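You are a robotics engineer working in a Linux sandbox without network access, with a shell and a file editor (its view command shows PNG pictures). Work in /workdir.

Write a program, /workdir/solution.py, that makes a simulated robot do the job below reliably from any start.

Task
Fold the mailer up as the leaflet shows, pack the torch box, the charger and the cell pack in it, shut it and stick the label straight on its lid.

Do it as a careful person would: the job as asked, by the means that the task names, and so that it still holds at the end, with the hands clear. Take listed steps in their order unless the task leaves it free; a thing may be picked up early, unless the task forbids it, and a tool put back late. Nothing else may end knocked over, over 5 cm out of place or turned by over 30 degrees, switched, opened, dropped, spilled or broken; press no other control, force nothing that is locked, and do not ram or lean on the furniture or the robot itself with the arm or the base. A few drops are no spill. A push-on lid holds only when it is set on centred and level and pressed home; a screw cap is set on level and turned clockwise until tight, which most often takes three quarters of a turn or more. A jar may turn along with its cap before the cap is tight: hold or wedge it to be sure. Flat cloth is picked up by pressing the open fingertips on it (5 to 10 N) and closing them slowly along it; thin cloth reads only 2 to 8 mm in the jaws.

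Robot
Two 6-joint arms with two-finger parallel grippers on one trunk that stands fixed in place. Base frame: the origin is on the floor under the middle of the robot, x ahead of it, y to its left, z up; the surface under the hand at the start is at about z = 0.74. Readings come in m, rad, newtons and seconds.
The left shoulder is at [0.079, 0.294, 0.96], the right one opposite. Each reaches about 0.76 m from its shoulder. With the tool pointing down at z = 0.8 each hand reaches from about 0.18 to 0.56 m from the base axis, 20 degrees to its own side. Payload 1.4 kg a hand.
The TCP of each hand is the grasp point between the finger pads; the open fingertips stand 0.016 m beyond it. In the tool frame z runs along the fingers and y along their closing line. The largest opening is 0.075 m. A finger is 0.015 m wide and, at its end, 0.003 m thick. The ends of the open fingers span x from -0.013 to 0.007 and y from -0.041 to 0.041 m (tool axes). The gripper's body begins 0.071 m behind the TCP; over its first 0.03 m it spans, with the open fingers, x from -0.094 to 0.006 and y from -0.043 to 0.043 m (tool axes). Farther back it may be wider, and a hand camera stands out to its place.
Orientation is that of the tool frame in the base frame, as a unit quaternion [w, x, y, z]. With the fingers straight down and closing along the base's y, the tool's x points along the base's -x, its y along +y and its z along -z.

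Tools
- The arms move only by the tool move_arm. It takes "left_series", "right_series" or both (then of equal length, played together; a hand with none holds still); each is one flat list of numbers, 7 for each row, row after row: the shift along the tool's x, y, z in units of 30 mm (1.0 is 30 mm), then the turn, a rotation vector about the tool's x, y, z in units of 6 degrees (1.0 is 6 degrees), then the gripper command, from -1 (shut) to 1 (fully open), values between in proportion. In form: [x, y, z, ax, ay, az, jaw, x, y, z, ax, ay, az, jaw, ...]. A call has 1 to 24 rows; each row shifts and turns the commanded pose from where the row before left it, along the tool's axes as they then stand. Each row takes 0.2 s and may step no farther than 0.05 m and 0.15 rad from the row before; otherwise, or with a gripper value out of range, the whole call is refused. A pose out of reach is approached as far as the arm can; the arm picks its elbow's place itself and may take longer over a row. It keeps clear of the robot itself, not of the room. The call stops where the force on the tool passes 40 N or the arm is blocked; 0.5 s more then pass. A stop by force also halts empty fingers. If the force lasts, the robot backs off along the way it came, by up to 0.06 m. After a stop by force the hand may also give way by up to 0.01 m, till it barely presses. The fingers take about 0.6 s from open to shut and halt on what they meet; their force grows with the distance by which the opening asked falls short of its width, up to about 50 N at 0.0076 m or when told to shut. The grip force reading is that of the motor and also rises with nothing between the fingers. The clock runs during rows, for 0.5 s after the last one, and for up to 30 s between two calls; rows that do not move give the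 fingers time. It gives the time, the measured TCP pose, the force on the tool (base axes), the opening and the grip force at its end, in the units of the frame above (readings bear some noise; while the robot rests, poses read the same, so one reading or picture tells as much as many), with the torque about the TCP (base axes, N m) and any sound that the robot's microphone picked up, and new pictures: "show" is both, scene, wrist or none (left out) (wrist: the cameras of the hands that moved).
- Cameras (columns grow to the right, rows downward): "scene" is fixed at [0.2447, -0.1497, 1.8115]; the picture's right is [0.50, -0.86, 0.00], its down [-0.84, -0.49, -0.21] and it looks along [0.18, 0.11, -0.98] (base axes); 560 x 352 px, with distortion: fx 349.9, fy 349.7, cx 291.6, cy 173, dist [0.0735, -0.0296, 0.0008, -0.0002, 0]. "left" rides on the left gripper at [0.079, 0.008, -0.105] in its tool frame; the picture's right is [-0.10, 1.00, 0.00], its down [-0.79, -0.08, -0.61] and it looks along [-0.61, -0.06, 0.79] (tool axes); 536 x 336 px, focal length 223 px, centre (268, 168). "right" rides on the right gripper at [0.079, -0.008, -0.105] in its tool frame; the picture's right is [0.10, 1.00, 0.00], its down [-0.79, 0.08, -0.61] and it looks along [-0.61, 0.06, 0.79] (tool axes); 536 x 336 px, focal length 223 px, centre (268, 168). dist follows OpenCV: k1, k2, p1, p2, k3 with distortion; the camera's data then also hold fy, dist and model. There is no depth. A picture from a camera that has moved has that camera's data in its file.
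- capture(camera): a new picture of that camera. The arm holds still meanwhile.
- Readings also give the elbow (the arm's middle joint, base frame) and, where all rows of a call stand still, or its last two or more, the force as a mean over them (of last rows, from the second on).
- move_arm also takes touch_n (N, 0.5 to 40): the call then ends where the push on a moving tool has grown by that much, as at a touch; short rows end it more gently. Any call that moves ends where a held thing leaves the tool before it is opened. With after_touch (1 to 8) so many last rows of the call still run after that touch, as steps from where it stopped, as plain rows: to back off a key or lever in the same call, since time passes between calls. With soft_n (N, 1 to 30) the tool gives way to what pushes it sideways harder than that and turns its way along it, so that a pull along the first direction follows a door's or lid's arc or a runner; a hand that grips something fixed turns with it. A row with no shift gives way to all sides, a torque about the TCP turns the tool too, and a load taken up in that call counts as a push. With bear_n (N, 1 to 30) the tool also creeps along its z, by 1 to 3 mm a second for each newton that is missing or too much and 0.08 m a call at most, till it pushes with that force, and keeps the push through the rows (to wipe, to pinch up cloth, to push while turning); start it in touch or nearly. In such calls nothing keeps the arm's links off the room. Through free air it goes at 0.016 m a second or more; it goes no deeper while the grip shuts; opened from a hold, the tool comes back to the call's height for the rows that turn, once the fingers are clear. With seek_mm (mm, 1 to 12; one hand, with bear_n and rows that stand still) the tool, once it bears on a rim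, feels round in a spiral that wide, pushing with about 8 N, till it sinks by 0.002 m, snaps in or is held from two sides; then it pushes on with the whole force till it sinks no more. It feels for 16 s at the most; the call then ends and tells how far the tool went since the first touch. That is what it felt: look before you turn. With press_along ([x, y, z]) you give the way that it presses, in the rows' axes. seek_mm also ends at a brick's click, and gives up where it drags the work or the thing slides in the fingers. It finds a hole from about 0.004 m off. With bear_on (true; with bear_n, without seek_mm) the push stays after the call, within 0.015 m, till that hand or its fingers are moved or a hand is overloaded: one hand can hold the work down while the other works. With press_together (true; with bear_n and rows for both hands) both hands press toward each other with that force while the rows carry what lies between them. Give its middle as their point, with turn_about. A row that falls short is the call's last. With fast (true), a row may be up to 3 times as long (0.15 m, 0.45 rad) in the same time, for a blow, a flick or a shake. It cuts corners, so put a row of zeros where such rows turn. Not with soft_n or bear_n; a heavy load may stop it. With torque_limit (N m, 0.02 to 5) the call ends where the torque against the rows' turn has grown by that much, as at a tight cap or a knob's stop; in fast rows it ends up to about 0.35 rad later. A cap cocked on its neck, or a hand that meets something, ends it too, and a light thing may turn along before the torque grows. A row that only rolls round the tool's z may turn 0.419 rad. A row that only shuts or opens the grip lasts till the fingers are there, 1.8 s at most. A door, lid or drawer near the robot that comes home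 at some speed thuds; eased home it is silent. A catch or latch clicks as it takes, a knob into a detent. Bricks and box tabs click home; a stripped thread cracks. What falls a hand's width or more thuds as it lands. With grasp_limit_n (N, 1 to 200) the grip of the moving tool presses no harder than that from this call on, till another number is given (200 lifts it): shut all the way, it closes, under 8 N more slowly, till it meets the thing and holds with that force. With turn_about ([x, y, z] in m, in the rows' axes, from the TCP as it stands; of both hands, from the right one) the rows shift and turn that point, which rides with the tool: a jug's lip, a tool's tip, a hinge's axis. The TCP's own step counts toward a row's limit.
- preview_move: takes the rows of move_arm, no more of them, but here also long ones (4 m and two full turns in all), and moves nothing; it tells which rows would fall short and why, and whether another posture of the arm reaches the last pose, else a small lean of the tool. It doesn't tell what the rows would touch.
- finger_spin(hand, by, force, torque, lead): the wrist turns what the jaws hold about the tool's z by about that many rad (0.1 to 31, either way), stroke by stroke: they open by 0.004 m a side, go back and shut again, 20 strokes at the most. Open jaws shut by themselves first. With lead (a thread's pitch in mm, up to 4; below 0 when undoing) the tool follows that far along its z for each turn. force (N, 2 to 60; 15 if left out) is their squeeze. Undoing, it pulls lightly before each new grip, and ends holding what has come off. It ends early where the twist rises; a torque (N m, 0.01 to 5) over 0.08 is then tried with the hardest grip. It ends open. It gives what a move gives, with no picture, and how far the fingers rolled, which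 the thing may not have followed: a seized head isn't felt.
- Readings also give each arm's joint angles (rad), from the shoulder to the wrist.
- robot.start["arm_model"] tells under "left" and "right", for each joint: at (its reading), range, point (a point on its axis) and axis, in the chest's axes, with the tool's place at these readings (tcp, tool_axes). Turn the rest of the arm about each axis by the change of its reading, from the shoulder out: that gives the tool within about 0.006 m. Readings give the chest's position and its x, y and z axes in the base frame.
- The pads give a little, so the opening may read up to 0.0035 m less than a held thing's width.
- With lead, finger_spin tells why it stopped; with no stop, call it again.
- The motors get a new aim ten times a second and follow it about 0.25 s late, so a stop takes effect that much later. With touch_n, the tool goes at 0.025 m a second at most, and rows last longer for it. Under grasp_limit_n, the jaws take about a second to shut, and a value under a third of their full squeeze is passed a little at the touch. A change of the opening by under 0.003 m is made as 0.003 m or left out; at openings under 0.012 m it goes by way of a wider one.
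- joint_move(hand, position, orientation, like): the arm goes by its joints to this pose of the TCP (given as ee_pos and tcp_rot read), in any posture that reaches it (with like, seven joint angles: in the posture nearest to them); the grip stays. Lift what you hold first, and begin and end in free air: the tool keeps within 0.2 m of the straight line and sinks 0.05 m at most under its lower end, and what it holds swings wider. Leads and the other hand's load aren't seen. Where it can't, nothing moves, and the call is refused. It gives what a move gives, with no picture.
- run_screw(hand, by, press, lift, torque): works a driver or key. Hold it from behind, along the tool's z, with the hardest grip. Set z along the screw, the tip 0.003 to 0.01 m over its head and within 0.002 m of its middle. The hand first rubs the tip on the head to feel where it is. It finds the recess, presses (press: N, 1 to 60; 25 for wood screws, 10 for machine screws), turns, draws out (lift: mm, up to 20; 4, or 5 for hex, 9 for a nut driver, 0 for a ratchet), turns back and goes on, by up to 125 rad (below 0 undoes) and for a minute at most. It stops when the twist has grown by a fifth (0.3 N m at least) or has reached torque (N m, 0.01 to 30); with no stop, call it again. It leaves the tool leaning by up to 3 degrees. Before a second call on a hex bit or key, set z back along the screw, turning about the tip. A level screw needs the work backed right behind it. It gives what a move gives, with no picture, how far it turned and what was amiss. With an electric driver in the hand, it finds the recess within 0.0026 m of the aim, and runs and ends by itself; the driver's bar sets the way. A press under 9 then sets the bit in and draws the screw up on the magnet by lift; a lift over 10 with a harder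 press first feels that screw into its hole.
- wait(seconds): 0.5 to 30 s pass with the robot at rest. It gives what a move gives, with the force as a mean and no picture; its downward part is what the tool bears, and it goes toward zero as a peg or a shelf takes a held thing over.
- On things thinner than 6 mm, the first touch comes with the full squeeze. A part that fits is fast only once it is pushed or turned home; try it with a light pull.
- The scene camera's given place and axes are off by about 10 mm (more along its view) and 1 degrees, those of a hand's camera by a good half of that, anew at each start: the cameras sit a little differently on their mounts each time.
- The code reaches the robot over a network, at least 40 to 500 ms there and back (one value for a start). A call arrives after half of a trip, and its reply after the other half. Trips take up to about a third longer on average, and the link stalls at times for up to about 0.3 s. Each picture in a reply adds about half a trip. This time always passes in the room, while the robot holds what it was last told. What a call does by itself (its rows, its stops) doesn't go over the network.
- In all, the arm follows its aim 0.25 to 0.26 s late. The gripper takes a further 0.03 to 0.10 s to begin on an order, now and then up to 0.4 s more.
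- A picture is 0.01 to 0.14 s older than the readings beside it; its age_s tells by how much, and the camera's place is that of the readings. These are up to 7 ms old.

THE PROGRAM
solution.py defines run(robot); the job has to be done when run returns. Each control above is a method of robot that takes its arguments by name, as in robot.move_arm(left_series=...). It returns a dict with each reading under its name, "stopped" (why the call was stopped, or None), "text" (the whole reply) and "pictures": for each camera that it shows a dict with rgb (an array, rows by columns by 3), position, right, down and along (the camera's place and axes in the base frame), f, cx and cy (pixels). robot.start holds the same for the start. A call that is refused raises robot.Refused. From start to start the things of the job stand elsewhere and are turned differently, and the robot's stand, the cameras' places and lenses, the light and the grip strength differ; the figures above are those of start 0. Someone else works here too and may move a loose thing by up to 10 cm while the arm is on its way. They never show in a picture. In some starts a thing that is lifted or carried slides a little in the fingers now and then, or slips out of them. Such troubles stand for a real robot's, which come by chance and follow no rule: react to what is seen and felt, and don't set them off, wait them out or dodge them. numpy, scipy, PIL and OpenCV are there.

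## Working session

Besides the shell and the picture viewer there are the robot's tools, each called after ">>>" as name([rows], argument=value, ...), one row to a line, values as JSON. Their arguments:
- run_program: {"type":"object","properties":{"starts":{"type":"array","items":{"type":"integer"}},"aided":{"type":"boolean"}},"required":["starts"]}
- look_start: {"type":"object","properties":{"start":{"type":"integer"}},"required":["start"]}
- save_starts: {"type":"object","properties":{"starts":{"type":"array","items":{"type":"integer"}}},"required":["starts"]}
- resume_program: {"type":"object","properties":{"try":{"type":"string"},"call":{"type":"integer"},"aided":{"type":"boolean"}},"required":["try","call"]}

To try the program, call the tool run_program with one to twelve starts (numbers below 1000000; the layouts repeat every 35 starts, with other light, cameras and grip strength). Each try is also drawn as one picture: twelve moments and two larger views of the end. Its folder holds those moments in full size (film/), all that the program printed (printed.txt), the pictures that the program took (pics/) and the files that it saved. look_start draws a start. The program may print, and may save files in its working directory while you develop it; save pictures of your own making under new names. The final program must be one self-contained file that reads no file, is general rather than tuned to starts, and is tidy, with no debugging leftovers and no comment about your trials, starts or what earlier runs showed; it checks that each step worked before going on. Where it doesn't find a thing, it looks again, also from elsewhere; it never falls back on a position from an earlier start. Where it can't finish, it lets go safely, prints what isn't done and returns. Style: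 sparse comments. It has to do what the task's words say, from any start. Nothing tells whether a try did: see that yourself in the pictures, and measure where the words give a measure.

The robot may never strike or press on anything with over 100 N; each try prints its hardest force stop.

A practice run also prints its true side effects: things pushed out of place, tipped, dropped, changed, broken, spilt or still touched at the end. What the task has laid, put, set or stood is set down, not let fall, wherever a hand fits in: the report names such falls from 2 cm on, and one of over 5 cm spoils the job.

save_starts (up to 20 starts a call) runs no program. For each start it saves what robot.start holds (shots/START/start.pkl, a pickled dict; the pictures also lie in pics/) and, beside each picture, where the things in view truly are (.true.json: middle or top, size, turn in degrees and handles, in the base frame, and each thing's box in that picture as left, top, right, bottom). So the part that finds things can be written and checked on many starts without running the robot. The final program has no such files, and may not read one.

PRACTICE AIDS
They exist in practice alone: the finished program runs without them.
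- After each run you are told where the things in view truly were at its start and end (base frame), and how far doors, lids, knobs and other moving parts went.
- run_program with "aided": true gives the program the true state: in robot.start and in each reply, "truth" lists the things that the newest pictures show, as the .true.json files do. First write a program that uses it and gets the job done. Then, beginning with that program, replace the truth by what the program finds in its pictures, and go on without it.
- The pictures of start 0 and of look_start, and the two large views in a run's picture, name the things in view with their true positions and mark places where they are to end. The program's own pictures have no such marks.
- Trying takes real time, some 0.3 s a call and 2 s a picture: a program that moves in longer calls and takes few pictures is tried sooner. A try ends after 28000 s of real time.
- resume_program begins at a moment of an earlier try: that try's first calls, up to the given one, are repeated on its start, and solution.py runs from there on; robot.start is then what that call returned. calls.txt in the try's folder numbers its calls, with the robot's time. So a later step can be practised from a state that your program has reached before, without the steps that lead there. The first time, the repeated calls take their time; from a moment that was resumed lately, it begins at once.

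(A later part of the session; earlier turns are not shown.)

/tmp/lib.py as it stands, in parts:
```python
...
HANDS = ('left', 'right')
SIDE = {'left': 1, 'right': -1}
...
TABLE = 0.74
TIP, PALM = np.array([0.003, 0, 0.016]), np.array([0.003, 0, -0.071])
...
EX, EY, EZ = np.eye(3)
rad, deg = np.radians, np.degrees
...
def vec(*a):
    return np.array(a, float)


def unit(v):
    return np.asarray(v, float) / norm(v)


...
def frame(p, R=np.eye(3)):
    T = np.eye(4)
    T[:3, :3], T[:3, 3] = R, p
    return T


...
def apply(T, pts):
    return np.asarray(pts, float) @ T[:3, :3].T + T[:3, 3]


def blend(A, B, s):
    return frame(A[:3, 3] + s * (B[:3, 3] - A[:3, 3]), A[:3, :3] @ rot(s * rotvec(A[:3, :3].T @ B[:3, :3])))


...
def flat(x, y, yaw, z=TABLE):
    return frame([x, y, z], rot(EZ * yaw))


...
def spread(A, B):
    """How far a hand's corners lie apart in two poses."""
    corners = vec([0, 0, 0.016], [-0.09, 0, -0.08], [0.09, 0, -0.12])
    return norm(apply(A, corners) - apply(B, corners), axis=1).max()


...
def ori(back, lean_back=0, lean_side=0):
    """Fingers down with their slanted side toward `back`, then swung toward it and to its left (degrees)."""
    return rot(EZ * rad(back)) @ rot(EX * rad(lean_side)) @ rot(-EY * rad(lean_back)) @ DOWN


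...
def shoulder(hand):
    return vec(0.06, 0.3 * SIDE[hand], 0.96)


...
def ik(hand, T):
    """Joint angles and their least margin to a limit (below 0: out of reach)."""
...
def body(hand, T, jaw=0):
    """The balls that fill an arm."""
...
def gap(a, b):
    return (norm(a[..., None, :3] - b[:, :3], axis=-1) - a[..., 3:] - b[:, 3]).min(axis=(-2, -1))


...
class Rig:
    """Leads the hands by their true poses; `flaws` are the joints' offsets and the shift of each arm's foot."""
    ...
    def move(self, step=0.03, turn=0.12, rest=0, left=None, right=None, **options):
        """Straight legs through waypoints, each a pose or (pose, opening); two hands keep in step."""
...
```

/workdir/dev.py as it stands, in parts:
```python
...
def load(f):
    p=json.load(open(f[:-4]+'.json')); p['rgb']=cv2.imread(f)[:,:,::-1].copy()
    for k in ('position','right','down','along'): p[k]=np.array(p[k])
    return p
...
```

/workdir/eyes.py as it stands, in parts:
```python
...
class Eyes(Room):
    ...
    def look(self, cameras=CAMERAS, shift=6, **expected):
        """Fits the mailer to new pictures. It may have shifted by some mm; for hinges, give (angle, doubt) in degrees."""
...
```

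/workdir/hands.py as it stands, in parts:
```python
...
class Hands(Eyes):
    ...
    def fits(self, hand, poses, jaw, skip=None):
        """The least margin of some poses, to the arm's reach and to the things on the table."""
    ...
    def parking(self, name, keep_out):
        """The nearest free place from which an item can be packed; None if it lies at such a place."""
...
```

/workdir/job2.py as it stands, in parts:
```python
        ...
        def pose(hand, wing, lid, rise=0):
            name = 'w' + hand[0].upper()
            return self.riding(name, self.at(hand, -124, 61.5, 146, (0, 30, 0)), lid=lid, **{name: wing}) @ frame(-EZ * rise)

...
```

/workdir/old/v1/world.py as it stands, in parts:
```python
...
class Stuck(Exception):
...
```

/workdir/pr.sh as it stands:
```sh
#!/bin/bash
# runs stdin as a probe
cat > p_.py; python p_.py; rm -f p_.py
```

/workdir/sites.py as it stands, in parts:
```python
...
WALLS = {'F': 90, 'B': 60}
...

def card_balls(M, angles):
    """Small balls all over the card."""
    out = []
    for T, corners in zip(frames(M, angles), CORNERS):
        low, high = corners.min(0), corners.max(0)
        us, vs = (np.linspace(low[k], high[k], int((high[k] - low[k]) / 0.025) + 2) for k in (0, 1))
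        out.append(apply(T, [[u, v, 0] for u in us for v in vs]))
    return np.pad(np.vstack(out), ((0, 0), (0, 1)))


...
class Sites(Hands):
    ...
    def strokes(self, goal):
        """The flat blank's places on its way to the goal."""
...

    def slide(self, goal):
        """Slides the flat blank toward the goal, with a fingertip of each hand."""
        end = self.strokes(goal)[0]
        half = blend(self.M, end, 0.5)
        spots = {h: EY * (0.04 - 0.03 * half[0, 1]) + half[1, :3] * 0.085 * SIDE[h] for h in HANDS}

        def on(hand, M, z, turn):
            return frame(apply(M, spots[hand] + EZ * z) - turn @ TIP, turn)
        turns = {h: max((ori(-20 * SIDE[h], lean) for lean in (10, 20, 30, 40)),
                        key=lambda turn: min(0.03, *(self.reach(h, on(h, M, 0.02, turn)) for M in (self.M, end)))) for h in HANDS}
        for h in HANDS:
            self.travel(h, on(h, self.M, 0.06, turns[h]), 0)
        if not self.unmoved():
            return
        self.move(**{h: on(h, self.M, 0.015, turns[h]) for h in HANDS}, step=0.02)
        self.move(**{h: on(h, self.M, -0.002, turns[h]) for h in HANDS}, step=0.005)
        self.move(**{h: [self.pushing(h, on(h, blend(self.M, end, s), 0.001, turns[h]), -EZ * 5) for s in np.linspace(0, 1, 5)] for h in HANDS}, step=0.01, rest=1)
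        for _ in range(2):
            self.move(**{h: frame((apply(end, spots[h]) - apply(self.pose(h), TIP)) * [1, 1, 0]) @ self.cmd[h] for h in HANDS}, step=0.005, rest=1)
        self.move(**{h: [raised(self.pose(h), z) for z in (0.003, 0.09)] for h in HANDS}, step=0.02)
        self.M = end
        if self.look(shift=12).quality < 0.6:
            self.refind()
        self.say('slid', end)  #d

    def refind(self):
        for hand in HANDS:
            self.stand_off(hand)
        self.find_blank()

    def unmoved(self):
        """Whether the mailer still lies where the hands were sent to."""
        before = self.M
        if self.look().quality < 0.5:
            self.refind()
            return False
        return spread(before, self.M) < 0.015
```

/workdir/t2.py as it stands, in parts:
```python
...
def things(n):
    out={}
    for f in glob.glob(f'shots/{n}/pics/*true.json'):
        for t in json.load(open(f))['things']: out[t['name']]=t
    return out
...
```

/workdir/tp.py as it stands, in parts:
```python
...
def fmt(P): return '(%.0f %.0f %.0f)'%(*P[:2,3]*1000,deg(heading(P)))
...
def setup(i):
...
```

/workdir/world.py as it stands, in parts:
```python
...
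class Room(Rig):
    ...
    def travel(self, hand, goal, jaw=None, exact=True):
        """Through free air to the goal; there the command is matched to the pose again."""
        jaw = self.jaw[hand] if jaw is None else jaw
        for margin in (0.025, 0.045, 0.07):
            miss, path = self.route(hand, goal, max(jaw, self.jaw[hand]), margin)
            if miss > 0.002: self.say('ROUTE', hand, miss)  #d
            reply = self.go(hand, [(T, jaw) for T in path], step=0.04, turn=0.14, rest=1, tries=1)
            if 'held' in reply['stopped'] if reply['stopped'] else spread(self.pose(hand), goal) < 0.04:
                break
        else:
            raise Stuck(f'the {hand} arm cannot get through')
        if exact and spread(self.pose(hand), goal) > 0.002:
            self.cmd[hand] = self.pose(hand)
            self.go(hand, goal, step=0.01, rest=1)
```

View /workdir/runs/101_start1/film.png

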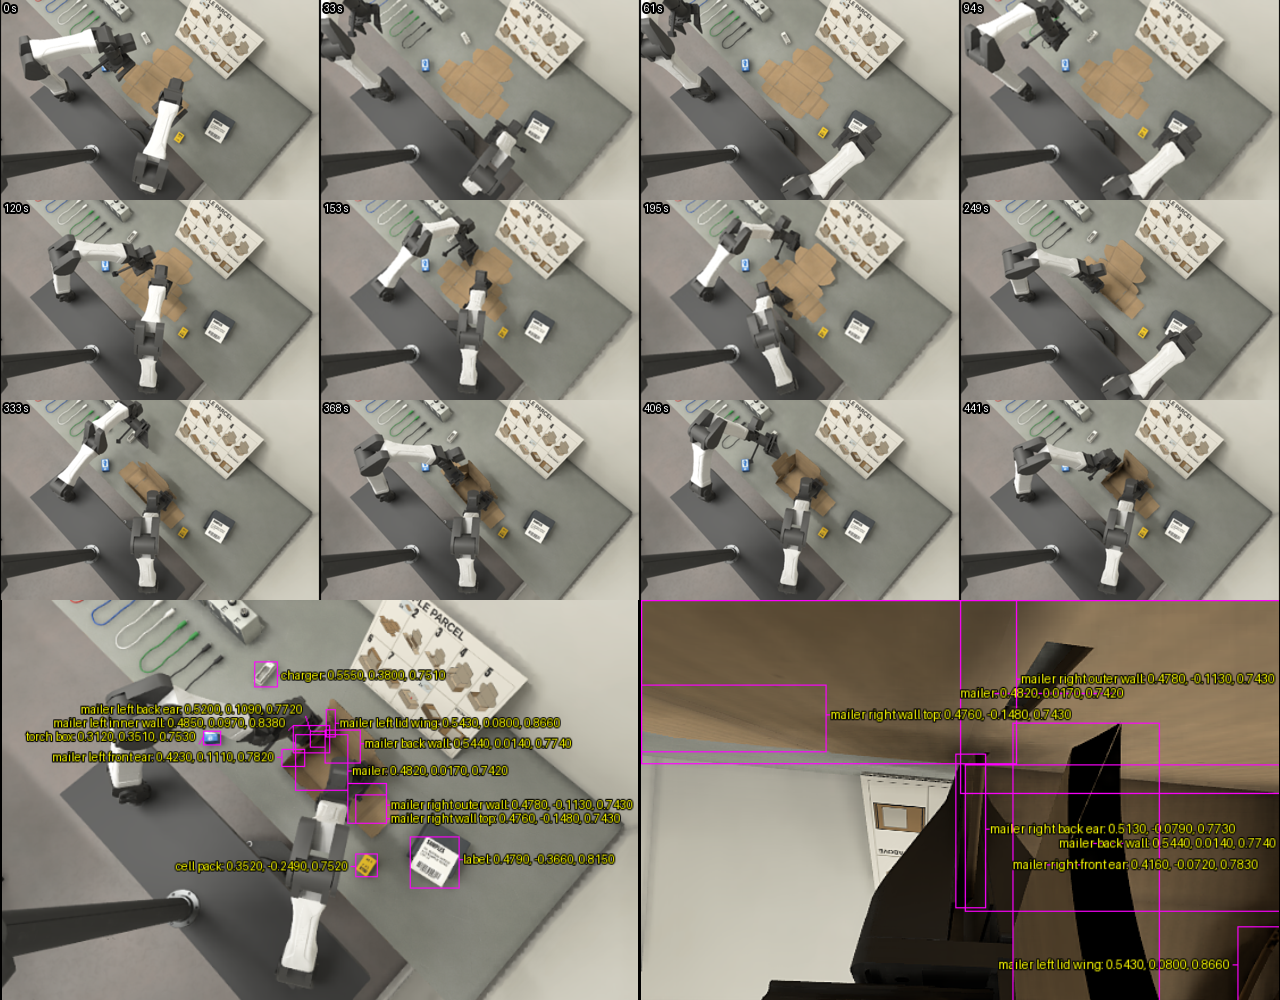

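```bash
cd /workdir; cat dev.py; cat job2.py
```

```text
import json,pickle,glob,sys,os,time
os.environ['OMP_NUM_THREADS']=os.environ['OPENBLAS_NUM_THREADS']='1'
for _f in ('lib.py','card.py','see.py'): exec(compile(open(_f).read(),_f,'exec'))
np.set_printoptions(precision=4,suppress=True,linewidth=170)
def load(f):
    p=json.load(open(f[:-4]+'.json')); p['rgb']=cv2.imread(f)[:,:,::-1].copy()
    for k in ('position','right','down','along'): p[k]=np.array(p[k])
    return p
def records(path):
    with open(path,'rb') as f:
        while True:
            try: yield pickle.load(f)
            except (EOFError,pickle.UnpicklingError): break
def replies(run):
    out=list(records(f'runs/{run}/replies.pkl'))
    for r in out:
        for p in r['pictures'].values(): p['rgb']=cv2.imdecode(p['rgb'],1)
    return out
def truth(r): return {t['name']:t for t in (r['truth']['things'] if isinstance(r['truth'],dict) else r['truth'])}
def trueM(r):
    t=truth(r)['mailer']; return flat(*t['centre'][:2],rad(t['yaw']))
def overlay(shot,G=None):
    im=np.uint8(shot.rgb-1)[:,:,::-1].copy()
    if G is not None:
        panel,X,px,n,free=shot.edges(G)
        if len(panel):
            d,w=shot.seek(px,n,free,3)
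            for p,r,ww,f in zip(px,d,w,free): cv2.circle(im,tuple(int(round(v)) for v in p),1,((0,255,0) if f else (0,255,255)) if ww and abs(r)<1.5 else (0,0,255) if f else (255,0,0),-1)
    return im
def sheet(ims,cols,name='v/m.png',scale=1):
    ims=[cv2.resize(i,(int(536*scale),int(336*scale)),interpolation=cv2.INTER_AREA) for i in ims]
    ims+=[ims[0]*0]*(-len(ims)%cols)
    cv2.imwrite(name,np.vstack([np.hstack(ims[i:i+cols]) for i in range(0,len(ims),cols)]))
def looks(run,kind=None):
    for r in records(f'runs/{run}/looks.pkl'):
        if kind and r['kind'] not in kind: continue
        r['run']=run; r['cams']=[s[0] for s in r['shots']]
        r['shots']=[Shot({**s[1],'rgb':cv2.imdecode(s[1]['rgb'],1)},*s[2:]) for s in r['shots']]
        yield r

    def pack(self, name, u, shove=0):
        """Sets an item on the mailer's floor at u, after sliding it there by `shove` to make room (mm)."""
        _, hand, G = self.best_grasp(name, [self.find(name)], grasps((35, 30, 40)))
        held = self.pick(hand, name, G)
        if held is None:
            return
        self.go(hand, raised(self.cmd[hand], 0.035), step=0.015)
        place = lambda u: self.M @ flat(u / 1000, 0.002, np.pi * (G[1, 0] > 0), 0.003)
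        self.travel(hand, raised(place(u + shove) @ held, 0.08))
        self.look()
        self.settle(hand, raised(place(u + shove) @ held, 0.08))
        self.go(hand, raised(self.cmd[hand], -0.068), step=0.015)
        if shove:
            self.go(hand, frame(-self.M[:3, 0] * shove / 1000) @ self.cmd[hand], step=0.008)
        self.go(hand, raised(self.cmd[hand], -0.015), step=0.005, rest=1)
        self.say('put', hand)  #d
        self.release(hand, name, place(u), 0.085)
        self.record('packed', CAMERAS, name=name)  #d
        self.say('at', self.true_place(name))  #d
        self.packed.append(name)
        self.stand_off(hand)

    def riding(self, panel, G, **angles):
        """The pose G, given for the upright lid, carried along with `panel`."""
        return self.M @ fold({'B': 87, **angles})[panel] @ inv(fold({'B': 90})[panel]) @ inv(self.M) @ G

    def fold_wings(self):
        def pose(hand, wing, lid, rise=0):
            name = 'w' + hand[0].upper()
            return self.riding(name, self.at(hand, -124, 61.5, 146, (0, 30, 0)), lid=lid, **{name: wing}) @ frame(-EZ * rise)

        def both(*way, jaw=0):
            return {h: [(pose(h, *w), jaw) for w in way] for h in HANDS}
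        for hand in HANDS:
            self.travel(hand, pose(hand, 5, self.angle['lid'], 0.06), 0.05)
        self.look(lid=(self.angle['lid'], 4))
        lid = self.angle['lid']
        self.move(**both((5, lid), jaw=0.05), step=0.02)
        self.move(**both((5, lid)), rest=6, grasp_limit_n=25)
        self.say('grip', L, R)  #d
        self.move(**both(*[(w, 7) for w in (20, 40, 60, 80, 94)]), step=0.012)
        self.say('in', L)  #d
        self.move(**both((95, 15), (94, 30), (92, 44), (92, 51)), step=0.012, rest=3)
        self.say('down', L)  #d
        self.move(**both((91, 40), (90, 28)), step=0.012)
        self.say('eased', L)  #d
        self.move(**{h: [(pose(h, 90, 28), 0.014)] * 3 + [pose(h, 88, 28, 0.04), frame(-self.M[:3, 0] * SIDE[h] * 0.06) @ pose(h, 80, 25, 0.04)]
                     for h in HANDS}, step=0.015)
        self.look(shift=15, lid=(21, 6), wL=(82, 8), wR=(82, 8))
        self.say('wings')  #d

    def back_up(self):
        """Sets a finger behind the back wall."""
        at = lambda u, v, z: self.at(R, u, v, z, (90, 4, -38))
        self.travel(R, at(-45, 105, 70), 0)
        self.go(R, [at(-45, 85, 35), at(-45, 68, 35)], step=0.015)

    def fold_tuck(self):
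        grasp = lambda tuck, lid, rise=0: self.riding('tuck', self.at(L, 35, 61.5, 214, (0, 18, 0)), lid=lid, tuck=tuck) @ frame(-EZ * rise)
        lid = self.angle['lid']
        self.travel(L, grasp(0, lid, 0.07), 0.06)
        self.go(L, grasp(0, lid), step=0.02)
        self.go(L, (grasp(0, lid), 0), rest=6, grasp_limit_n=25)
        self.say('grip', L)  #d
        self.go(L, [grasp(a, 23) for a in (15, 30, 45, 62, 45, 30)], step=0.012)
        self.say('turned', L)  #d
        self.go(L, [(grasp(30, 23), 0.03)] * 2 + [grasp(30, 23, 0.055)], step=0.02)
        self.look(lid=(21, 5), tuck=(25, 10))
        self.say('tuck')  #d

    def shut_lid(self):
        def astride(lid, depth, jaw, behind=0, tilt=0, force=0, along=0):
            p = apply(fold({'B': 90, 'lid': lid})['lid'], vec(5, 244 - depth, -behind) / 1000) * 1000
            return self.at(L, *p, (0, 57, lid - tilt), max(jaw, 6) / 2, (0, along * 0.3, -force - along)), jaw / 1000

        def crease(tuck, force, behind, r=40, tilt=22):
            jaw = (r * np.sin(rad(tuck)) + behind + 3) / np.cos(rad(tilt))
            return astride(22, jaw * np.sin(rad(tilt)) - r * np.cos(rad(tuck)), jaw, behind, tilt, along=force)

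        def vee(lid, force):
            return astride(lid, 46, 42, 0, 23, force)
        self.travel(L, astride(22, -90, 25, 20, 22)[0], 0.025)
        self.go(L, crease(5, 0, 20), step=0.025)
        for way in ([(28, 0, 15), (45, 2.5, 13), (60, 4, 12)], [(75, 4.5, 10), (90, 4.5, 8)], [(105, 4.5, 6, 42), (118, 4, 4, 44)]):
            self.go(L, [crease(*a) for a in way], step=0.006)
            self.say(way[-1][0], L)  #d
        self.go(L, vee(22, 2), step=0.003, rest=2)
        self.look(lid=(24, 6), tuck=(130, 15))
        self.say('vee', L)  #d
        if self.angle['tuck'] > 110:
            self.go(L, [vee(23, 12), vee(27, 15)], step=0.012)
            self.go(L, [vee(33, 14), vee(42, 10)], step=0.012)
            self.look(lid=(40, 10), tuck=(135, 8), wL=(88, 5), wR=(88, 5))
            self.say('through', L)  #d
        if self.angle['lid'] < 30:
            raise Stuck('lid')
        self.go(L, [vee(54, 4), vee(68, 5)], step=0.01)
        self.say('entered', L)  #d
        self.go(L, [astride(71, 48, w, 0, tilt, 6) for w, tilt in ((49, 38), (53, 50), (60, 60), (72, 66))], step=0.006)
        self.say('tilted', L)  #d
        self.go(L, [astride(90, 48, 72, 0, 85, 6), astride(90, 48, 72, 0, 85, 16)], step=0.008, rest=3)
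        self.say('pressed', L)  #d
        self.go(L, [astride(90, 48, 72, 10, 85), astride(90, 48, 72, 70, 85)], step=0.015)
        self.look(lid=(88, 8), tuck=(92, 3), wL=(90, 2), wR=(90, 2))
        self.say('shut')  #d

    def label_grip(self, P, bend, pitch, lean, jaw=0, back=0):
        """The pose whose lower finger lies under the near left corner of a label at P, turned up by `bend`."""
        b, p, turn = rad(bend), rad(pitch), ori(180, lean, pitch - 90)
        tip = vec(-30, -16 - 31.7 * np.cos(b), 31.7 * np.sin(b)) + (13 - back) * vec(0, np.cos(p), -np.sin(p)) + jaw / 2 * vec(0, np.sin(p), np.cos(p))
        return P @ frame(tip / 1000 - turn @ TIP, turn), jaw / 1000

    def take_label(self):
        label = lambda: self.things['feeder'] @ frame([0, -LABEL_OFFSET, 0.075])

        def ease(pitch, lean, top):
            way = [(-25, pitch, 45, 20), (-25, pitch, 45), (pitch, pitch, 0), (top, top, 0), (top, top, 0, 50)]
            reach = min(self.reach(R, self.label_grip(label(), b, p, lean, *a)[0]) for b, p, *a in way)
            return min(0.04, reach) - 1e-4 * (abs(lean - 10) + abs(pitch - 35) + 4 * (88 - top))
        self.find('feeder')
        pitch, lean, top = max(((p, a, t) for p in (25, 35, 45, 55, 65, 72) for a in range(-10, 35, 10) for t in (88, 80, 72)), key=lambda o: ease(*o))
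        self.say('label', pitch, lean, top, ease(pitch, lean, top))  #d
        at = lambda bend, pitch, *more: self.label_grip(label(), bend, pitch, lean, *more)
        jaw = min(18 + 13 * np.tan(rad(pitch)) + 12 / np.cos(rad(pitch)), 75)
        self.until('get at the label', lambda: self.hover(R, 'feeder', at(-14, pitch, jaw)[0], jaw / 1000), lambda: None)
        self.go(R, at(-14, pitch, jaw, 30), step=0.015)
        self.settle(R, at(-14, pitch, jaw, 30)[0])
        off = self.cmd[R] @ inv(at(-14, pitch, jaw, 30)[0])
        shifted = lambda *way: [(off @ T, w) for T, w in (at(*a) for a in way)]
        self.go(R, shifted((-14, pitch, jaw)), step=0.01, rest=1)
        self.go(R, shifted(*[(b, pitch, jaw) for b in np.linspace(0, pitch, 4)]), step=0.005, rest=1)
        self.go(R, shifted(*[(pitch, pitch, w) for w in np.linspace(jaw, 0, 7)]), step=0.005, rest=3, grasp_limit_n=40)
        for p, force in [(p, f) for p in (60, 72, 80, 88) for f in (3, 6) if pitch <= p <= top]:
            way = label()[:3, :3] @ vec(0, -np.cos(rad(p)), np.sin(rad(p)))
            self.go(R, forcing(R, off @ at(p, p)[0], way * force, TIP), step=0.008, rest=2)
            gone = (apply(self.pose(R), TIP) - apply(at(p, p)[0], TIP)) @ way
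            self.say('peel', p, force, gone, self.robot.truth.get('label', {}).get('tilt'))  #d
            if gone > 0.01:
                break
        self.go(R, raised(self.pose(R), 0.07), step=0.008)
        self.record('label', CAMERAS)  #d
        return lean

    def lay_label(self, lean):
        place = lambda: self.M @ frame([0.02, 0.002, 0.0645])
        self.load[R] = placed(inv(self.label_grip(np.eye(4), 0, 0, lean)[0]), vec(*[[u, v, 0, 0.008] for u in (-0.045, 0, 0.045) for v in (-0.045, 0, 0.045)]))

        def slope(a, rise=0, pitch=22):
            P = place()
            far = about(apply(P, [0, 0.0475, 0]), -P[:3, 0] * rad(a))
            return raised(far @ self.label_grip(P, pitch - a, pitch - a, lean)[0], rise / 1000)

        def press(u, v, z, force=0):
            return self.at(L, 20 + u, 2 + v, z, (90, 5, -28), 0, (0, 0, -force))
        self.travel(L, self.at(L, -120, -40, 200, (0, 30, 0)), 0)
        self.travel(R, slope(22, 40))
        self.look()
        self.settle(R, slope(22, 40))
        off = self.cmd[R] @ inv(slope(22, 40))
        self.go(R, off @ slope(22, 15), step=0.01)
        self.record('label', CAMERAS)  #d
        self.go(R, [off @ slope(a) for a in (22, 15, 8, 2)], step=0.004, rest=2)
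        self.load[R] = NOTHING
        self.travel(L, press(-25, 28, 100))
        self.go(L, [press(-25, 28, 75), press(-25, 28, 64), press(-25, 28, 64, 10)], step=0.008, rest=2)
        T, out = raised(off @ slope(2), 0.006), -self.M[:3, 1]
        self.go(R, (T, 0.014), rest=3)
        self.go(R, [frame(out * 0.04) @ T, frame(out * 0.05 + EZ * 0.04) @ T], step=0.006)
        self.go(L, [press(-25, 28, 64), press(-25, 28, 80)], step=0.01)
        self.stand_off(R)
        for u, v in ((0, 32), (32, 32), (32, 0), (0, 0), (-32, 0), (-32, -32), (0, -32), (32, -32)):
            self.go(L, [press(u, v, 80), press(u, v, 64), press(u, v, 64, 10), press(u, v, 64, 10), press(u, v, 64), press(u, v, 80)], step=0.012)
        self.stand_off(L)
        self.record('label', CAMERAS)  #d

    def finish(self):
        self.carry('packing')
        self.let_go(L, 0.04)
        for hand in HANDS:
            self.stand_off(hand)
        self.look()
        self.packed = []
        for name, u, shove in (('torch box', -36, 0), ('charger', -10, 25), ('cell pack', 37, 0)):
            self.until('pack the ' + name, lambda: name in self.packed, lambda: self.pack(name, u, shove))
        self.mark('packed')  #d
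        self.fold_wings()
        self.back_up()
        self.fold_tuck()
        self.shut_lid()
        self.go(R, self.at(R, -60, 100, 90, (90, 4, -38)))
        self.stand_off(L)
        self.mark('shut')  #d
        self.lay_label(self.take_label())
        self.mark('label')  #d
```

```bash
cd /workdir
for r in 100_start1 100_start17 100_start4 100_start9 101_start7 101_start9; do echo == $r; grep -E "parked|slid|pin r|135 l" runs/$r/log.txt | grep -v == | cut -c1-110 | head -12; done
./pr.sh <<'E'
L=pickle.load(open('layouts.pkl','rb'))
print(type(L), list(L[0].keys()) if isinstance(L,(list,dict)) and isinstance(L[0],dict) else L[0])
E
```

```text
== 100_start1
    j.survey(); j.mark('survey'); j.plan(); j.mark('parked'); j.erect(); j.finish()
== 100_start17
== 100_start4
== 100_start9
#92 parked | = (335 61 -92)
#108 slid (372 155 -84) | = (366 137 -87)
#128 slid (372 155 -84) | = (374 150 -87)
#143 slid (372 155 -84) | = (375 153 -86)
#153 pin r tip 27 22 -5 F -0 2 20 w0.0 | = (375 154 -86)
#181 pin r tip 49 -43 -3 F 1 -1 17 w0.0 | = (377 155 -86)
== 101_start7
#97 parked | = (445 86 -103)
#113 slid (380 50 -90) | = (394 69 -96)
#129 slid (380 50 -90) | = (385 67 -92)
#139 pin r tip 24 22 -4 F -0 -0 19 w0.0 | = (386 68 -92)
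#172 pin r tip 47 -44 -3 F 2 -1 19 w0.0 | B=15 eLB=9 (387 68 -92)
#174 135 l tip -60 -4 86 F -3 8 4 w0.0 | B=137 lid=3 eLB=-3 wL=14 (395 57 -103)
    j.survey(); j.mark('survey'); j.plan(); j.mark('parked'); j.erect(); j.finish()
== 101_start9
#47 parked | = (335 61 -92)
#63 slid (360 105 -91) | = (355 97 -92)
#73 pin r tip 27 24 -4 F -1 1 18 w0.0 | = (355 97 -92)
#105 pin r tip 50 -44 -3 F 1 0 20 w0.0 | = (355 97 -92)
#107 135 l tip -60 -8 85 F 1 5 2 w0.0 | B=136 lid=4 tuck=-7 eLB=-2 eRB=-3 wL=14 (360 88 -100)Traceback (most recent call last):
  File "/workdir/p_.py", line 1, in <module>
    L=pickle.load(open('layouts.pkl','rb'))
      ^^^^^^
NameError: name 'pickle' is not defined. Did you forget to import 'pickle'?
```

```bash
cd /workdir; cat tp.py; cat pr.sh; cat res.py mk.sh; grep -n "def hold_front" -A22 old/v3/job.py; grep -n "def erect" -A32 old/v3/job.py
```

```text
# planner on the 35 layouts with true places
exec(open('dev.py').read())
for f in ('world.py','eyes.py','hands.py','sites.py'): exec(compile(open(f).read(),f,'exec'))
LAY=pickle.load(open('layouts.pkl','rb'))
class F:
    def __init__(s,st): s.start=st
def fmt(P): return '(%.0f %.0f %.0f)'%(*P[:2,3]*1000,deg(heading(P)))
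def say(j,*a,**k):
    if a[0]=='site' and (a[4]<.015 or a[5]>.003): print(a[1],fmt(a[2]),'%.0f/%.0f'%(a[4]*1000,a[5]*1000),end=' ')
Rig.say=say
def setup(i):
    j=Sites(F(pickle.load(open(f'shots/{i}/start.pkl','rb')))); P,T=LAY[i]
    j.foot=round((apply(P,[0,-.08,0])[0])/.05)*.05; j.things['leaflet']=flat(j.foot+.2,0,0)
    g=lambda n: flat(*T[n]['centre'][:2],rad(T[n]['yaw']))
    j.M=g('mailer'); j.angle={n:0 for n in NAMES}
    for n in ITEMS: j.things[n]=g(n)
    j.things['feeder']=g('label')@frame(EY*LABEL_OFFSET); j.wall=min(-.5,min(j.things[n][1,3] for n in ITEMS+('feeder',))-.11); j.level=TABLE+.005
    j.bare=(PLAN[...,1]<max(.45,max(j.things[n][1,3] for n in ITEMS)+.06,j.things['feeder'][1,3]+.8))
    return j
if __name__=='__main__':
  for i in map(int,sys.argv[1:]):
    j=setup(i); t=time.process_time(); print(i,j.foot,end=' ')
    out=[]
    def park(name,keep):
        Q=j.parking(name,keep)
        if Q is None: out.append('stay'); return
        P=j.things[name]; m=max(j.best_grasp(name,[P,e],grasps((20,35,5,-10,50),(0,10,-10),(90,-90,0,180)[:4 if name[1]=='e' else 2]))[0] for e in (Q,Q@flat(0,0,np.pi,0)))
        mm=min([*block_gap(keep,Q,SIZE[name])]); out.append('%s %s>%s m%.0f g%.0f'%(name[:2],fmt(P),fmt(Q),mm*1000,m*1000) if min(m,mm)<.012 else 'move'); j.things[name]=Q
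    j.park=park; j.plan()
    w=j.strokes(j.sites['flat']); c=card_balls(np.eye(4),{})
    print(*out,*[fmt(M)+'%.0f'%(1000*j.crowding(placed(M,c))) for M in w[:-1] if j.crowding(placed(M,c))>0])
#!/bin/bash
# runs stdin as a probe
cat > p_.py; python p_.py; rm -f p_.py
# res.py TRY NAME -> resume.py holds the checkpoint; prints the call number
import sys,pickle,base64,zlib
raw=open(f'runs/{sys.argv[1]}/ck_{sys.argv[2]}.pkl','rb').read()
print('call',pickle.loads(raw)[1]); open('resume.py','w').write('\nRESUME = %r\n'%base64.b64encode(zlib.compress(raw)))
#!/bin/bash
cat "$@" > solution.py && python -c "import ast;ast.parse(open('solution.py').read())" && echo built
125:    def hold_front(self, hand):
126-        at = lambda v, z: self.at(hand, -38, v, z, (0, 28, 0))
127-        v = -61.5 - 20 * np.cos(rad(self.angle['F']))
128-        self.travel(hand, at(v - 4, 90), 0.075)
129-        self.go(hand, at(v, 28), step=0.02)
130-        self.go(hand, (at(-61.5, 28), 0), step=0.003, rest=8, grasp_limit_n=30)
131-        self.say('hold', hand)  #d
132-        T = at(-61.5, self.tip(hand)[2] + 1)
133-        self.go(hand, T)
134-        self.settle(hand, T)
135-        self.grip = hand, inv(self.M) @ T
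136-        self.follow()
137-        self.look(shift=5, F=(90, 3))
138-        self.regrip()
139-
140-    def hold_side(self, hand, z=25):
141-        at = lambda z: self.at(hand, -95, -8, z, (90, 32, 0))
142-        self.travel(hand, at(95), 0.04)
143-        self.go(hand, at(z), step=0.02)
144-        self.go(hand, (at(z), 0), rest=6, grasp_limit_n=30)
145-        self.say('hold', hand)  #d
146-        self.grip = hand, inv(self.M) @ self.pose(hand)
147-
269:    def erect(self):
270-        self.until('line up the blank', lambda: spread(self.M, self.sites['flat']) < 0.009, lambda: self.slide(self.sites['flat']), 12)
271-        self.mark('placed')  #d
272-        self.until('raise the back wall', lambda: self.angle['B'] > 13, self.raise_back, 2)
273-        self.until('fold the back wall', lambda: self.angle['B'] > 55, self.fold_back, 2)
274-        self.mark('back')  #d
275-        self.fold_front()
276-        self.mark('front')  #d
277-        self.fold_ears(R)
278-        self.carry(self.sites['left ears'])
279-        self.let_go(L)
280-        self.travel(L, aside(L), exact=False)
281-        self.look(F=(58, 10))
282-        self.hold_front(R)
283-        self.fold_ears(L)
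284-        self.nudge_back(L)
285-        self.mark('ears')  #d
286-        self.carry(self.sites['left side'])
287-        self.roll_side(L)
288-        self.lock(L)
289-        self.mark('left')  #d
290-        self.hold_side(L)
291-        self.let_go(R)
292-        self.travel(R, aside(R), exact=False)
293-        self.carry(self.sites['right side'])
294-        self.roll_side(R)
295-        self.lock(R)
296-        self.mark('right')  #d
```

```bash
cd /workdir; ./pr.sh <<'E'
exec(open('dev.py').read())
L=pickle.load(open('layouts.pkl','rb'))
for i in range(35):
    P,T=L[i]; m=T['mailer']; l=T['label']
    print(i,'%.0f %.0f %.0f'%(m['centre'][0]*1000,m['centre'][1]*1000,m['yaw']),'| fd %.0f %.0f'%(l['centre'][0]*1000,l['centre'][1]*1000),'| foot %.2f'%(apply(P,[0,-.08,0])[0]),end='   ' if i%2==0 else '\n')
E
grep -E "^ *(1[0-2][0-9]|9[0-9])\b" runs/101_start4/calls.txt | head -30 | cut -c1-150; tail -40 runs/101_start4/printed.txt | cut -c1-200
```

```text
0 419 27 -66 | fd 506 -351 | foot 0.75   1 411 55 -83 | fd 479 -366 | foot 0.76
2 336 163 -119 | fd 456 -188 | foot 0.71   3 362 150 -92 | fd 488 -214 | foot 0.69
4 496 150 121 | fd 506 -225 | foot 0.68   5 380 109 -73 | fd 538 -218 | foot 0.69
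6 436 -74 82 | fd 532 -384 | foot 0.76   7 445 86 -103 | fd 649 -372 | foot 0.81
8 306 85 -89 | fd 318 -386 | foot 0.70   9 335 61 -92 | fd 483 -166 | foot 0.70
10 285 95 -91 | fd 544 -272 | foot 0.70   11 429 41 -9 | fd 375 -282 | foot 0.71
12 386 -15 -125 | fd 567 -434 | foot 0.76   13 369 -47 -113 | fd 622 -339 | foot 0.76
14 439 128 -116 | fd 472 -310 | foot 0.74   15 263 -79 -82 | fd 446 -323 | foot 0.75
16 432 -56 -93 | fd 512 -317 | foot 0.74   17 375 8 -106 | fd 475 -364 | foot 0.75
18 443 72 -90 | fd 650 -271 | foot 0.79   19 356 36 -102 | fd 600 -276 | foot 0.76
20 411 75 -109 | fd 633 -290 | foot 0.78   21 473 -128 -32 | fd 557 -385 | foot 0.75
22 443 151 -86 | fd 591 -223 | foot 0.75   23 400 0 -78 | fd 560 -304 | foot 0.81
24 369 -32 -81 | fd 541 -419 | foot 0.76   25 407 -80 -115 | fd 462 -406 | foot 0.75
26 377 129 -98 | fd 482 -297 | foot 0.74   27 466 104 -80 | fd 632 -164 | foot 0.79
28 341 147 -66 | fd 483 -224 | foot 0.65   29 450 14 -1 | fd 436 -250 | foot 0.70
30 409 148 -97 | fd 587 -102 | foot 0.75   31 265 117 -83 | fd 363 -217 | foot 0.65
32 530 175 121 | fd 556 -176 | foot 0.76   33 470 81 48 | fd 619 -222 | foot 0.80
34 403 88 -77 | fd 517 -201 | foot 0.75   90 169.1 s move_arm
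91 173.8 s move_arm
92 175.1 s move_arm
93 175.4 s capture
94 175.9 s capture
95 176.5 s capture
96 178.5 s move_arm
97 180.2 s move_arm
98 184.0 s move_arm
99 186.1 s move_arm
100 187.5 s move_arm
101 189.8 s move_arm
102 190.1 s capture
103 190.7 s capture
104 191.2 s capture
105 193.9 s move_arm
106 195.4 s move_arm
107 196.6 s move_arm
108 196.9 s capture
109 197.5 s capture
110 198.0 s capture
111 200.0 s move_arm
112 201.7 s move_arm
113 204.8 s move_arm
114 206.8 s move_arm
115 208.1 s move_arm
116 210.3 s move_arm
117 210.6 s capture
118 211.2 s capture
119 211.7 s capture
ENDED Stuck('could not fold up the back wall')
```

View /workdir/runs/101_start4/film.png

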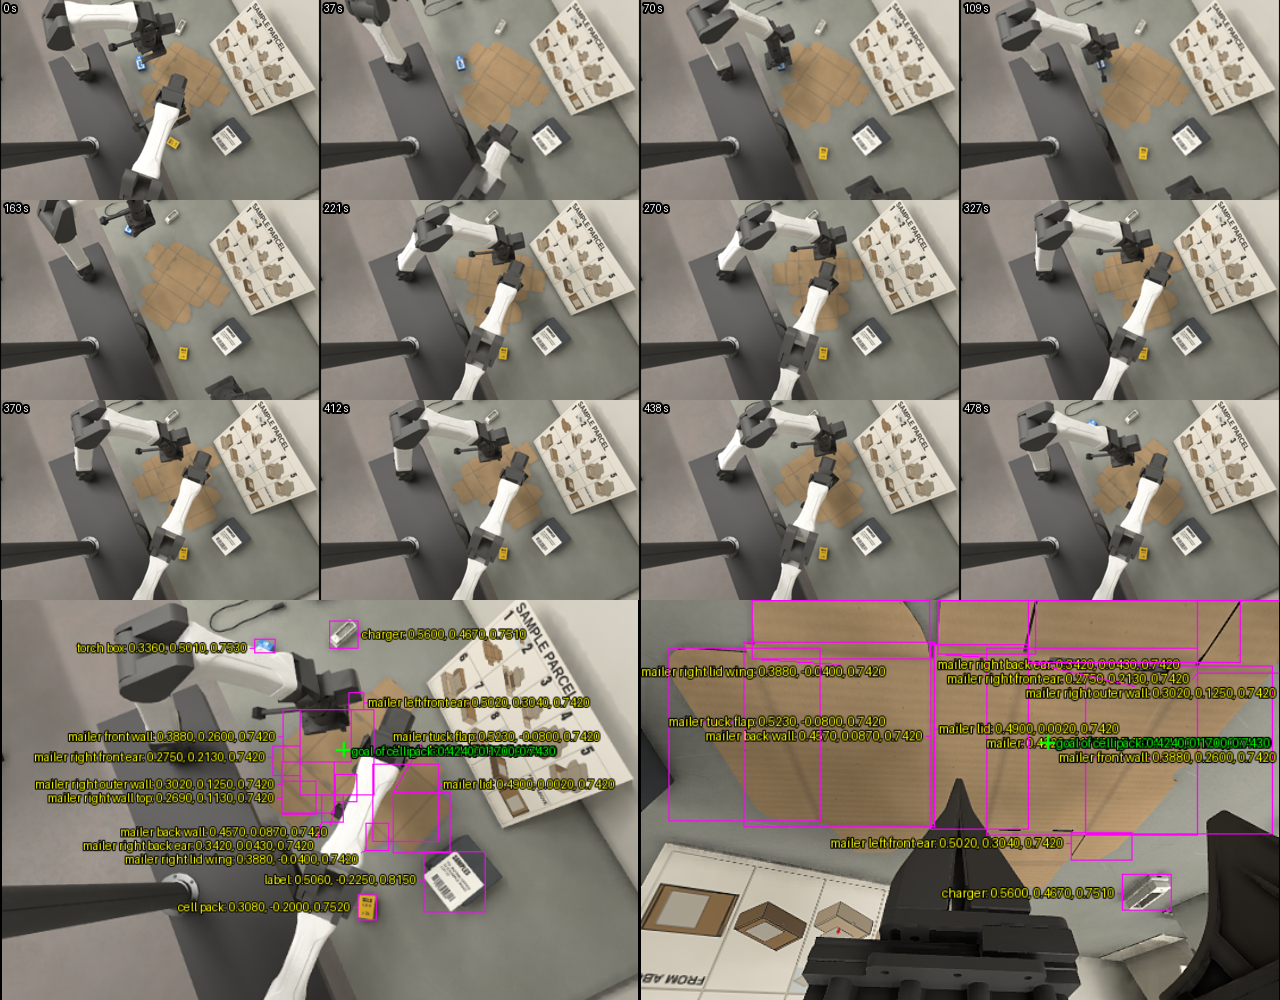

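```bash
cd /workdir; mkdir -p old/v4; cp *.py old/v4/; python - <<'E'
import re
s=open('sites.py').read()
a=s.index("    def slide(self, goal):"); b=s.index("    def refind(self):")
s=s[:a]+'''    def in_notch(self, M, notch, turn, z=-3, out=0):
        way = unit([np.sign(notch[0]), np.sign(notch[1]), 0])
        return frame(apply(M, (vec(*notch, z) + way * out) / 1000) - turn @ TIP, turn)

    def caging(self, places, notches):
        """The margin with which the hands can follow two notches through some places, and each hand's notch and turn."""
        notches = sorted(notches, key=lambda notch: -apply(places[1], vec(*notch, 0) / 1000)[1])
        plan, margins = {}, []
        for hand, notch in zip(HANDS, notches):
            x, y, _ = apply(places[1], vec(*notch, 0) / 1000) - shoulder(hand)
            best = (-9, None)
            for k, (off, lean) in enumerate((off, lean) for off in (0, -45, 45, -90, 90) for lean in (20, 32, 44)):
                turn = ori(deg(np.arctan2(y, x)) + off * SIDE[hand], lean)
                if best[0] < 0.025 - 3e-4 * k:
                    poses = [self.in_notch(M, notch, turn, z) for M in places for z in (0, 50)]
                    best = max(best, (min(self.fits(hand, poses, 0), 0.025) - 3e-4 * k, turn), key=lambda b: b[0])
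            plan[hand] = notch, best[1]
            margins.append(best[0])
        margins += [gap(*(body(h, self.in_notch(M, *plan[h])) for h in HANDS)) - 0.03 for M in places]
        return min(margins), plan

    def stroke(self, goal):
        end, offers = self.strokes(goal)[0], []
        for share in (1, 0.7, 0.45, 0.25):
            places = [blend(self.M, end, share * s) for s in (0, 0.5, 1)]
            offers += [(*self.caging(places, notches), places[2]) for notches in NOTCHES]
            best = max(offers, key=lambda offer: offer[0])
            if best[0] > 0.008:
                break
        self.say('stroke', share, best[0], best[2])  #d
        return best[1:]

    def slide(self, goal):
        """Slides the flat blank toward the goal, between two fingertips that stand in notches of its outline."""
        plan, end = self.stroke(goal)

        def both(*way):
            return {h: [self.in_notch(M, *plan[h], *more) for M, *more in way] for h in HANDS}
        for h in HANDS:
            self.travel(h, self.in_notch(self.M, *plan[h], 50, 10), 0)
        if not self.unmoved():
            return
        self.move(**both((self.M, 14, 10)), step=0.02)
        self.move(**both((self.M, -3, 10), (self.M, -3, -2)), step=0.005)
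        self.move(**both(*[(blend(self.M, end, s),) for s in np.linspace(0.2, 1, 5)]), step=0.012, rest=1)
        self.move(**{h: frame((self.in_notch(end, *plan[h]) - self.pose(h))[:3, 3] * [1, 1, 0]) @ self.cmd[h] for h in HANDS}, step=0.005, rest=1)
        self.move(**both((end, 0, 3), (end, 15, 6), (end, 90, 6)), step=0.02)
        self.M = end
        if self.look(shift=8).quality < 0.6:
            self.refind()
        self.say('slid', end)  #d

'''+s[b:]
a=s.index("WALLS = "); b=s.index("def card_balls")
s=s[:a]+'''WALLS = {'F': 90, 'B': 55}
NOTCHES = [[(s * u, v), (-s * 156.5, -68)] for u, v in ((156.5, 68), (87.5, 245)) for s in (1, -1)]
HOLD_FRONT, HOLD_SIDE = [(-62, -61, 36, (0, 27, 0)), (-100, -61, 110, (0, 27, 0))], [(-95, -8, 25, (90, 32, 0))]
HOLD_EARS = [(-95, 36, 12, (90, 55, 0)), (-95, 36, 85, (90, 55, 0)), (-95, 35, 95, (90, 10, 0)), (-138, -8, -38, (90, 44, 8))]
AT_EARS = [(-185, 80, 14, (62, 14, -58)), (-133, 56, 27, (32, 42, -58)), (-128, -80, 42, (0, 32, 10)), (-128, -80, 92, (0, 32, 10))]
AT_SIDE = [(-153, -84, -65, (86, 25, 11)), (-265, -8, 14, (90, 25, -58)), (-190, -8, 22, (90, 25, -62))]
AT_WINGS = [(-86, -21, 91, (91, 78, -1)), (-154, 66, 198, (5, 30, -3)), (-37, 0, 90, (90, 35, 0))]
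# Each stage: where the mailer would best lie, its hinges, and the left and right hands' most telling poses.
STAGES = {
    'flat': ((0.38, 0.05), {}, [(-175, 92, 53, (90, -8, -42)), (-190, 92, 10, (90, -8, -42)), (-59, -41, 57, (90, 0, -68)),
                                (-30, 160, 190, (90, 42, 0)), (-175, 196, 10, (90, 20, -55))],
             [(-63, -78, -47, (0, -6, 25)), (-25, 25, 30, (90, 22, -15)), (-90, -55, 190, (0, 27, 34))]),
    'left ears': ((0.39, 0.03), WALLS, AT_EARS + HOLD_FRONT, HOLD_FRONT + [(-62, -42, 28, (0, 27, -35))]),
    'right ears': ((0.39, 0.05), WALLS, HOLD_FRONT, AT_EARS),
    'left side': ((0.45, 0.05), {**WALLS, 'B': 90}, AT_SIDE + HOLD_FRONT, HOLD_EARS),
    'right side': ((0.45, 0.08), {**WALLS, 'B': 90, 'Lo': 90, 'Lt': 90, 'Li': 90}, HOLD_SIDE, AT_SIDE),
    'packing': ((0.41, 0.02), {**WALLS, 'B': 90, **{s + p: 90 for s in 'LR' for p in 'oti'}},
                AT_WINGS + [(13, -2, 270, (0, 18, 18))], AT_WINGS + [(-45, 100, 35, (90, 4, -38)), (-10, -62, 120, (0, 10, 68))])}


'''+s[b:]
open('sites.py','w').write(s)
s=open('world.py').read()
s=s.replace("""                break
        else:
            raise Stuck(f'the {hand} arm cannot get through')""","""                break
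            self.cmd[hand] = self.pose(hand)
        else:
            raise Stuck(f'the {hand} arm cannot get through')""")
open('world.py','w').write(s)
E
cat > tp2.py <<'E'
exec(open('tp.py').read().split("if __name__")[0])
def say(j,*a,**k):
    if a[0]=='site' and (a[4]<.015 or a[5]>.003): print(a[1],fmt(a[2]),'%.0f/%.0f'%(a[4]*1000,a[5]*1000),end=' ')
    if a[0]=='stroke': print('[%.2f m%.0f %s]'%(a[1],a[2]*1000,fmt(a[3])),end='')
Rig.say=say
for i in map(int,sys.argv[1:]):
    j=setup(i); print(i,end=' ')
    def park(name,keep):
        Q=j.parking(name,keep)
        if Q is not None: j.things[name]=Q
    j.park=park; j.plan(); t=time.process_time()
    for k in range(10):
        if spread(j.M,j.sites['flat'])<.01: break
        j.M=j.stroke(j.sites['flat'])[1]
    print(' t%.1f'%(time.process_time()-t))
E
(python tp2.py $(seq 0 17) > /tmp/a.txt &  python tp2.py $(seq 18 34) > /tmp/b.txt; wait); cat /tmp/a.txt /tmp/b.txt
```

```text
0 [1.00 m24 (380 50 -90)] t0.1
1 [1.00 m24 (380 50 -90)] t0.1
2 left ears (361 123 -82) 20/10 [1.00 m22 (374 139 -86)] t0.2
3 [1.00 m24 (373 88 -91)] t0.1
4 [1.00 m24 (454 139 158)][1.00 m24 (416 205 -166)][1.00 m25 (385 137 -129)][1.00 m24 (369 49 -93)] t1.1
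5 [1.00 m22 (380 50 -90)] t0.2
6 [1.00 m25 (540 20 48)][1.00 m24 (454 2 13)][1.00 m24 (418 4 -21)][1.00 m25 (391 26 -56)][1.00 m24 (380 50 -90)] t1.1
7 [1.00 m25 (380 50 -90)] t0.1
8 [1.00 m19 (380 50 -90)] t0.2
9 left ears (347 80 -89) 22/3 [1.00 m24 (362 93 -93)] t0.1
10 [0.25 m0 (309 84 -91)][1.00 m18 (380 50 -90)] t0.6
11 [1.00 m23 (407 16 -36)][1.00 m23 (369 82 -63)][1.00 m24 (381 81 -89)] t0.7
12 [1.00 m24 (380 50 -90)] t0.2
13 [1.00 m24 (380 50 -90)] t0.2
14 [1.00 m25 (380 50 -90)] t0.1
15 [0.25 m-7 (316 -21 -86)][1.00 m24 (380 50 -90)] t0.6
16 [1.00 m24 (380 50 -90)] t0.1
17 [1.00 m24 (380 50 -90)] t0.1
18 [1.00 m24 (380 50 -90)] t0.1
19 [1.00 m24 (380 50 -90)] t0.1
20 [1.00 m24 (380 50 -90)] t0.1
21 [1.00 m21 (387 31 -61)][1.00 m24 (380 50 -90)] t0.3
22 [1.00 m25 (380 50 -90)] t0.1
23 [1.00 m24 (380 50 -90)] t0.1
24 [1.00 m24 (380 50 -90)] t0.1
25 [1.00 m24 (380 50 -90)] t0.1
26 [1.00 m24 (380 50 -90)] t0.1
27 [1.00 m24 (377 61 -89)] t0.1
28 flat (345 73 -90) 6/9 [1.00 m24 (345 73 -90)] t0.1
29 [1.00 m23 (409 23 -31)][1.00 m23 (362 75 -60)][1.00 m21 (380 68 -90)] t0.6
30 packing (386 92 -81) 7/10 [1.00 m25 (374 116 -84)] t0.1
31 flat (344 146 -90) 5/8 left ears (364 130 -81) 7/10 [0.25 m-4 (285 124 -85)][0.25 m7 (300 130 -86)][1.00 m14 (344 146 -90)] t1.1
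32 [1.00 m24 (435 155 159)][1.00 m24 (416 241 -163)][1.00 m25 (382 205 -124)][1.00 m23 (380 81 -86)] t0.7
33 [1.00 m24 (454 2 13)][1.00 m24 (417 8 -21)][1.00 m25 (378 54 -56)][1.00 m24 (380 50 -90)] t0.6
34 [1.00 m24 (380 54 -90)] t0.1
```

```bash
cd /workdir; python - <<'E'
s=open('sites.py').read()
s=s.replace("NOTCHES = [[(s * u, v), (-s * 156.5, -68)] for u, v in ((156.5, 68), (87.5, 245)) for s in (1, -1)]",
"""# Pairs of notches that cage the flat blank between two fingertips: each tip's place (mm) and its way out.
NOTCHES = [[(s * u, v, s * 0.7, 0.7), (-s * 156.5, -68, -s * 0.7, -0.7)] for u, v in ((156.5, 68), (87.5, 245)) for s in (1, -1)]
NOTCHES.append([(s * 104, 127.8, s * 1.5, 0.55) for s in (1, -1)])""")
s=s.replace("""        way = unit([np.sign(notch[0]), np.sign(notch[1]), 0])
        return frame(apply(M, (vec(*notch, z) + way * out) / 1000) - turn @ TIP, turn)""","""        u, v, du, dv = notch
        return frame(apply(M, vec(u + out * du, v + out * dv, z) / 1000) - turn @ TIP, turn)""")
s=s.replace("vec(*notch, 0) / 1000","vec(*notch[:2], 0) / 1000")
s=s.replace("""offers += [(*self.caging(places, notches), places[2]) for notches in NOTCHES]
            best = max(offers, key=lambda offer: offer[0])""","""offers += [(*self.caging(places, notches), places[2]) for notches in NOTCHES]
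            best = max(offers, key=lambda offer: offer[0] - 0.006 * (offer[1][L][0] in NOTCHES[-1]))""")
open('sites.py','w').write(s)
E
python tp2.py 8 10 15 31 2
./pr.sh <<'E'
exec(open('dev.py').read())
def T_at(u,v,z,turn,finger=0):
    R=ori(*turn); tip=TIP+EY*finger/1000
    return flat(.45,.05,-np.pi/2)@frame(vec(u,v,z)/1000-R@tip,R)
for lb in (15,25):
  for ls in (-50,-55,-58,-62):
    b=body('left',T_at(-240,-8,12,(90,lb,ls))); z=(b[:,2]-b[:,3]-TABLE)*1000
    print(lb,ls,'fingers %.0f hand %.0f wrist %.0f'%(z[:26].min(),z[26:36].min(),z[36:].min()), 'reach %.0f'%(ik('left',T_at(-265,-8,12,(90,lb,ls)))[1]*200))
E
```

```text
8 [1.00 m25 (380 50 -90)] t0.2
10 [1.00 m25 (380 50 -90)] t0.2
15 [1.00 m25 (380 50 -90)] t0.1
31 flat (344 146 -90) 5/8 left ears (364 130 -81) 7/10 [1.00 m25 (344 146 -90)] t0.2
2 left ears (361 123 -82) 20/10 [1.00 m22 (374 139 -86)] t0.2
15 -50 fingers 9 hand 35 wrist 97 reach 127
15 -55 fingers 9 hand 27 wrist 79 reach 112
15 -58 fingers 9 hand 22 wrist 67 reach 103
15 -62 fingers 8 hand 15 wrist 50 reach 91
25 -50 fingers 9 hand 33 wrist 101 reach 119
25 -55 fingers 9 hand 25 wrist 88 reach 103
25 -58 fingers 9 hand 20 wrist 79 reach 93
25 -62 fingers 8 hand 13 wrist 68 reach 81
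```

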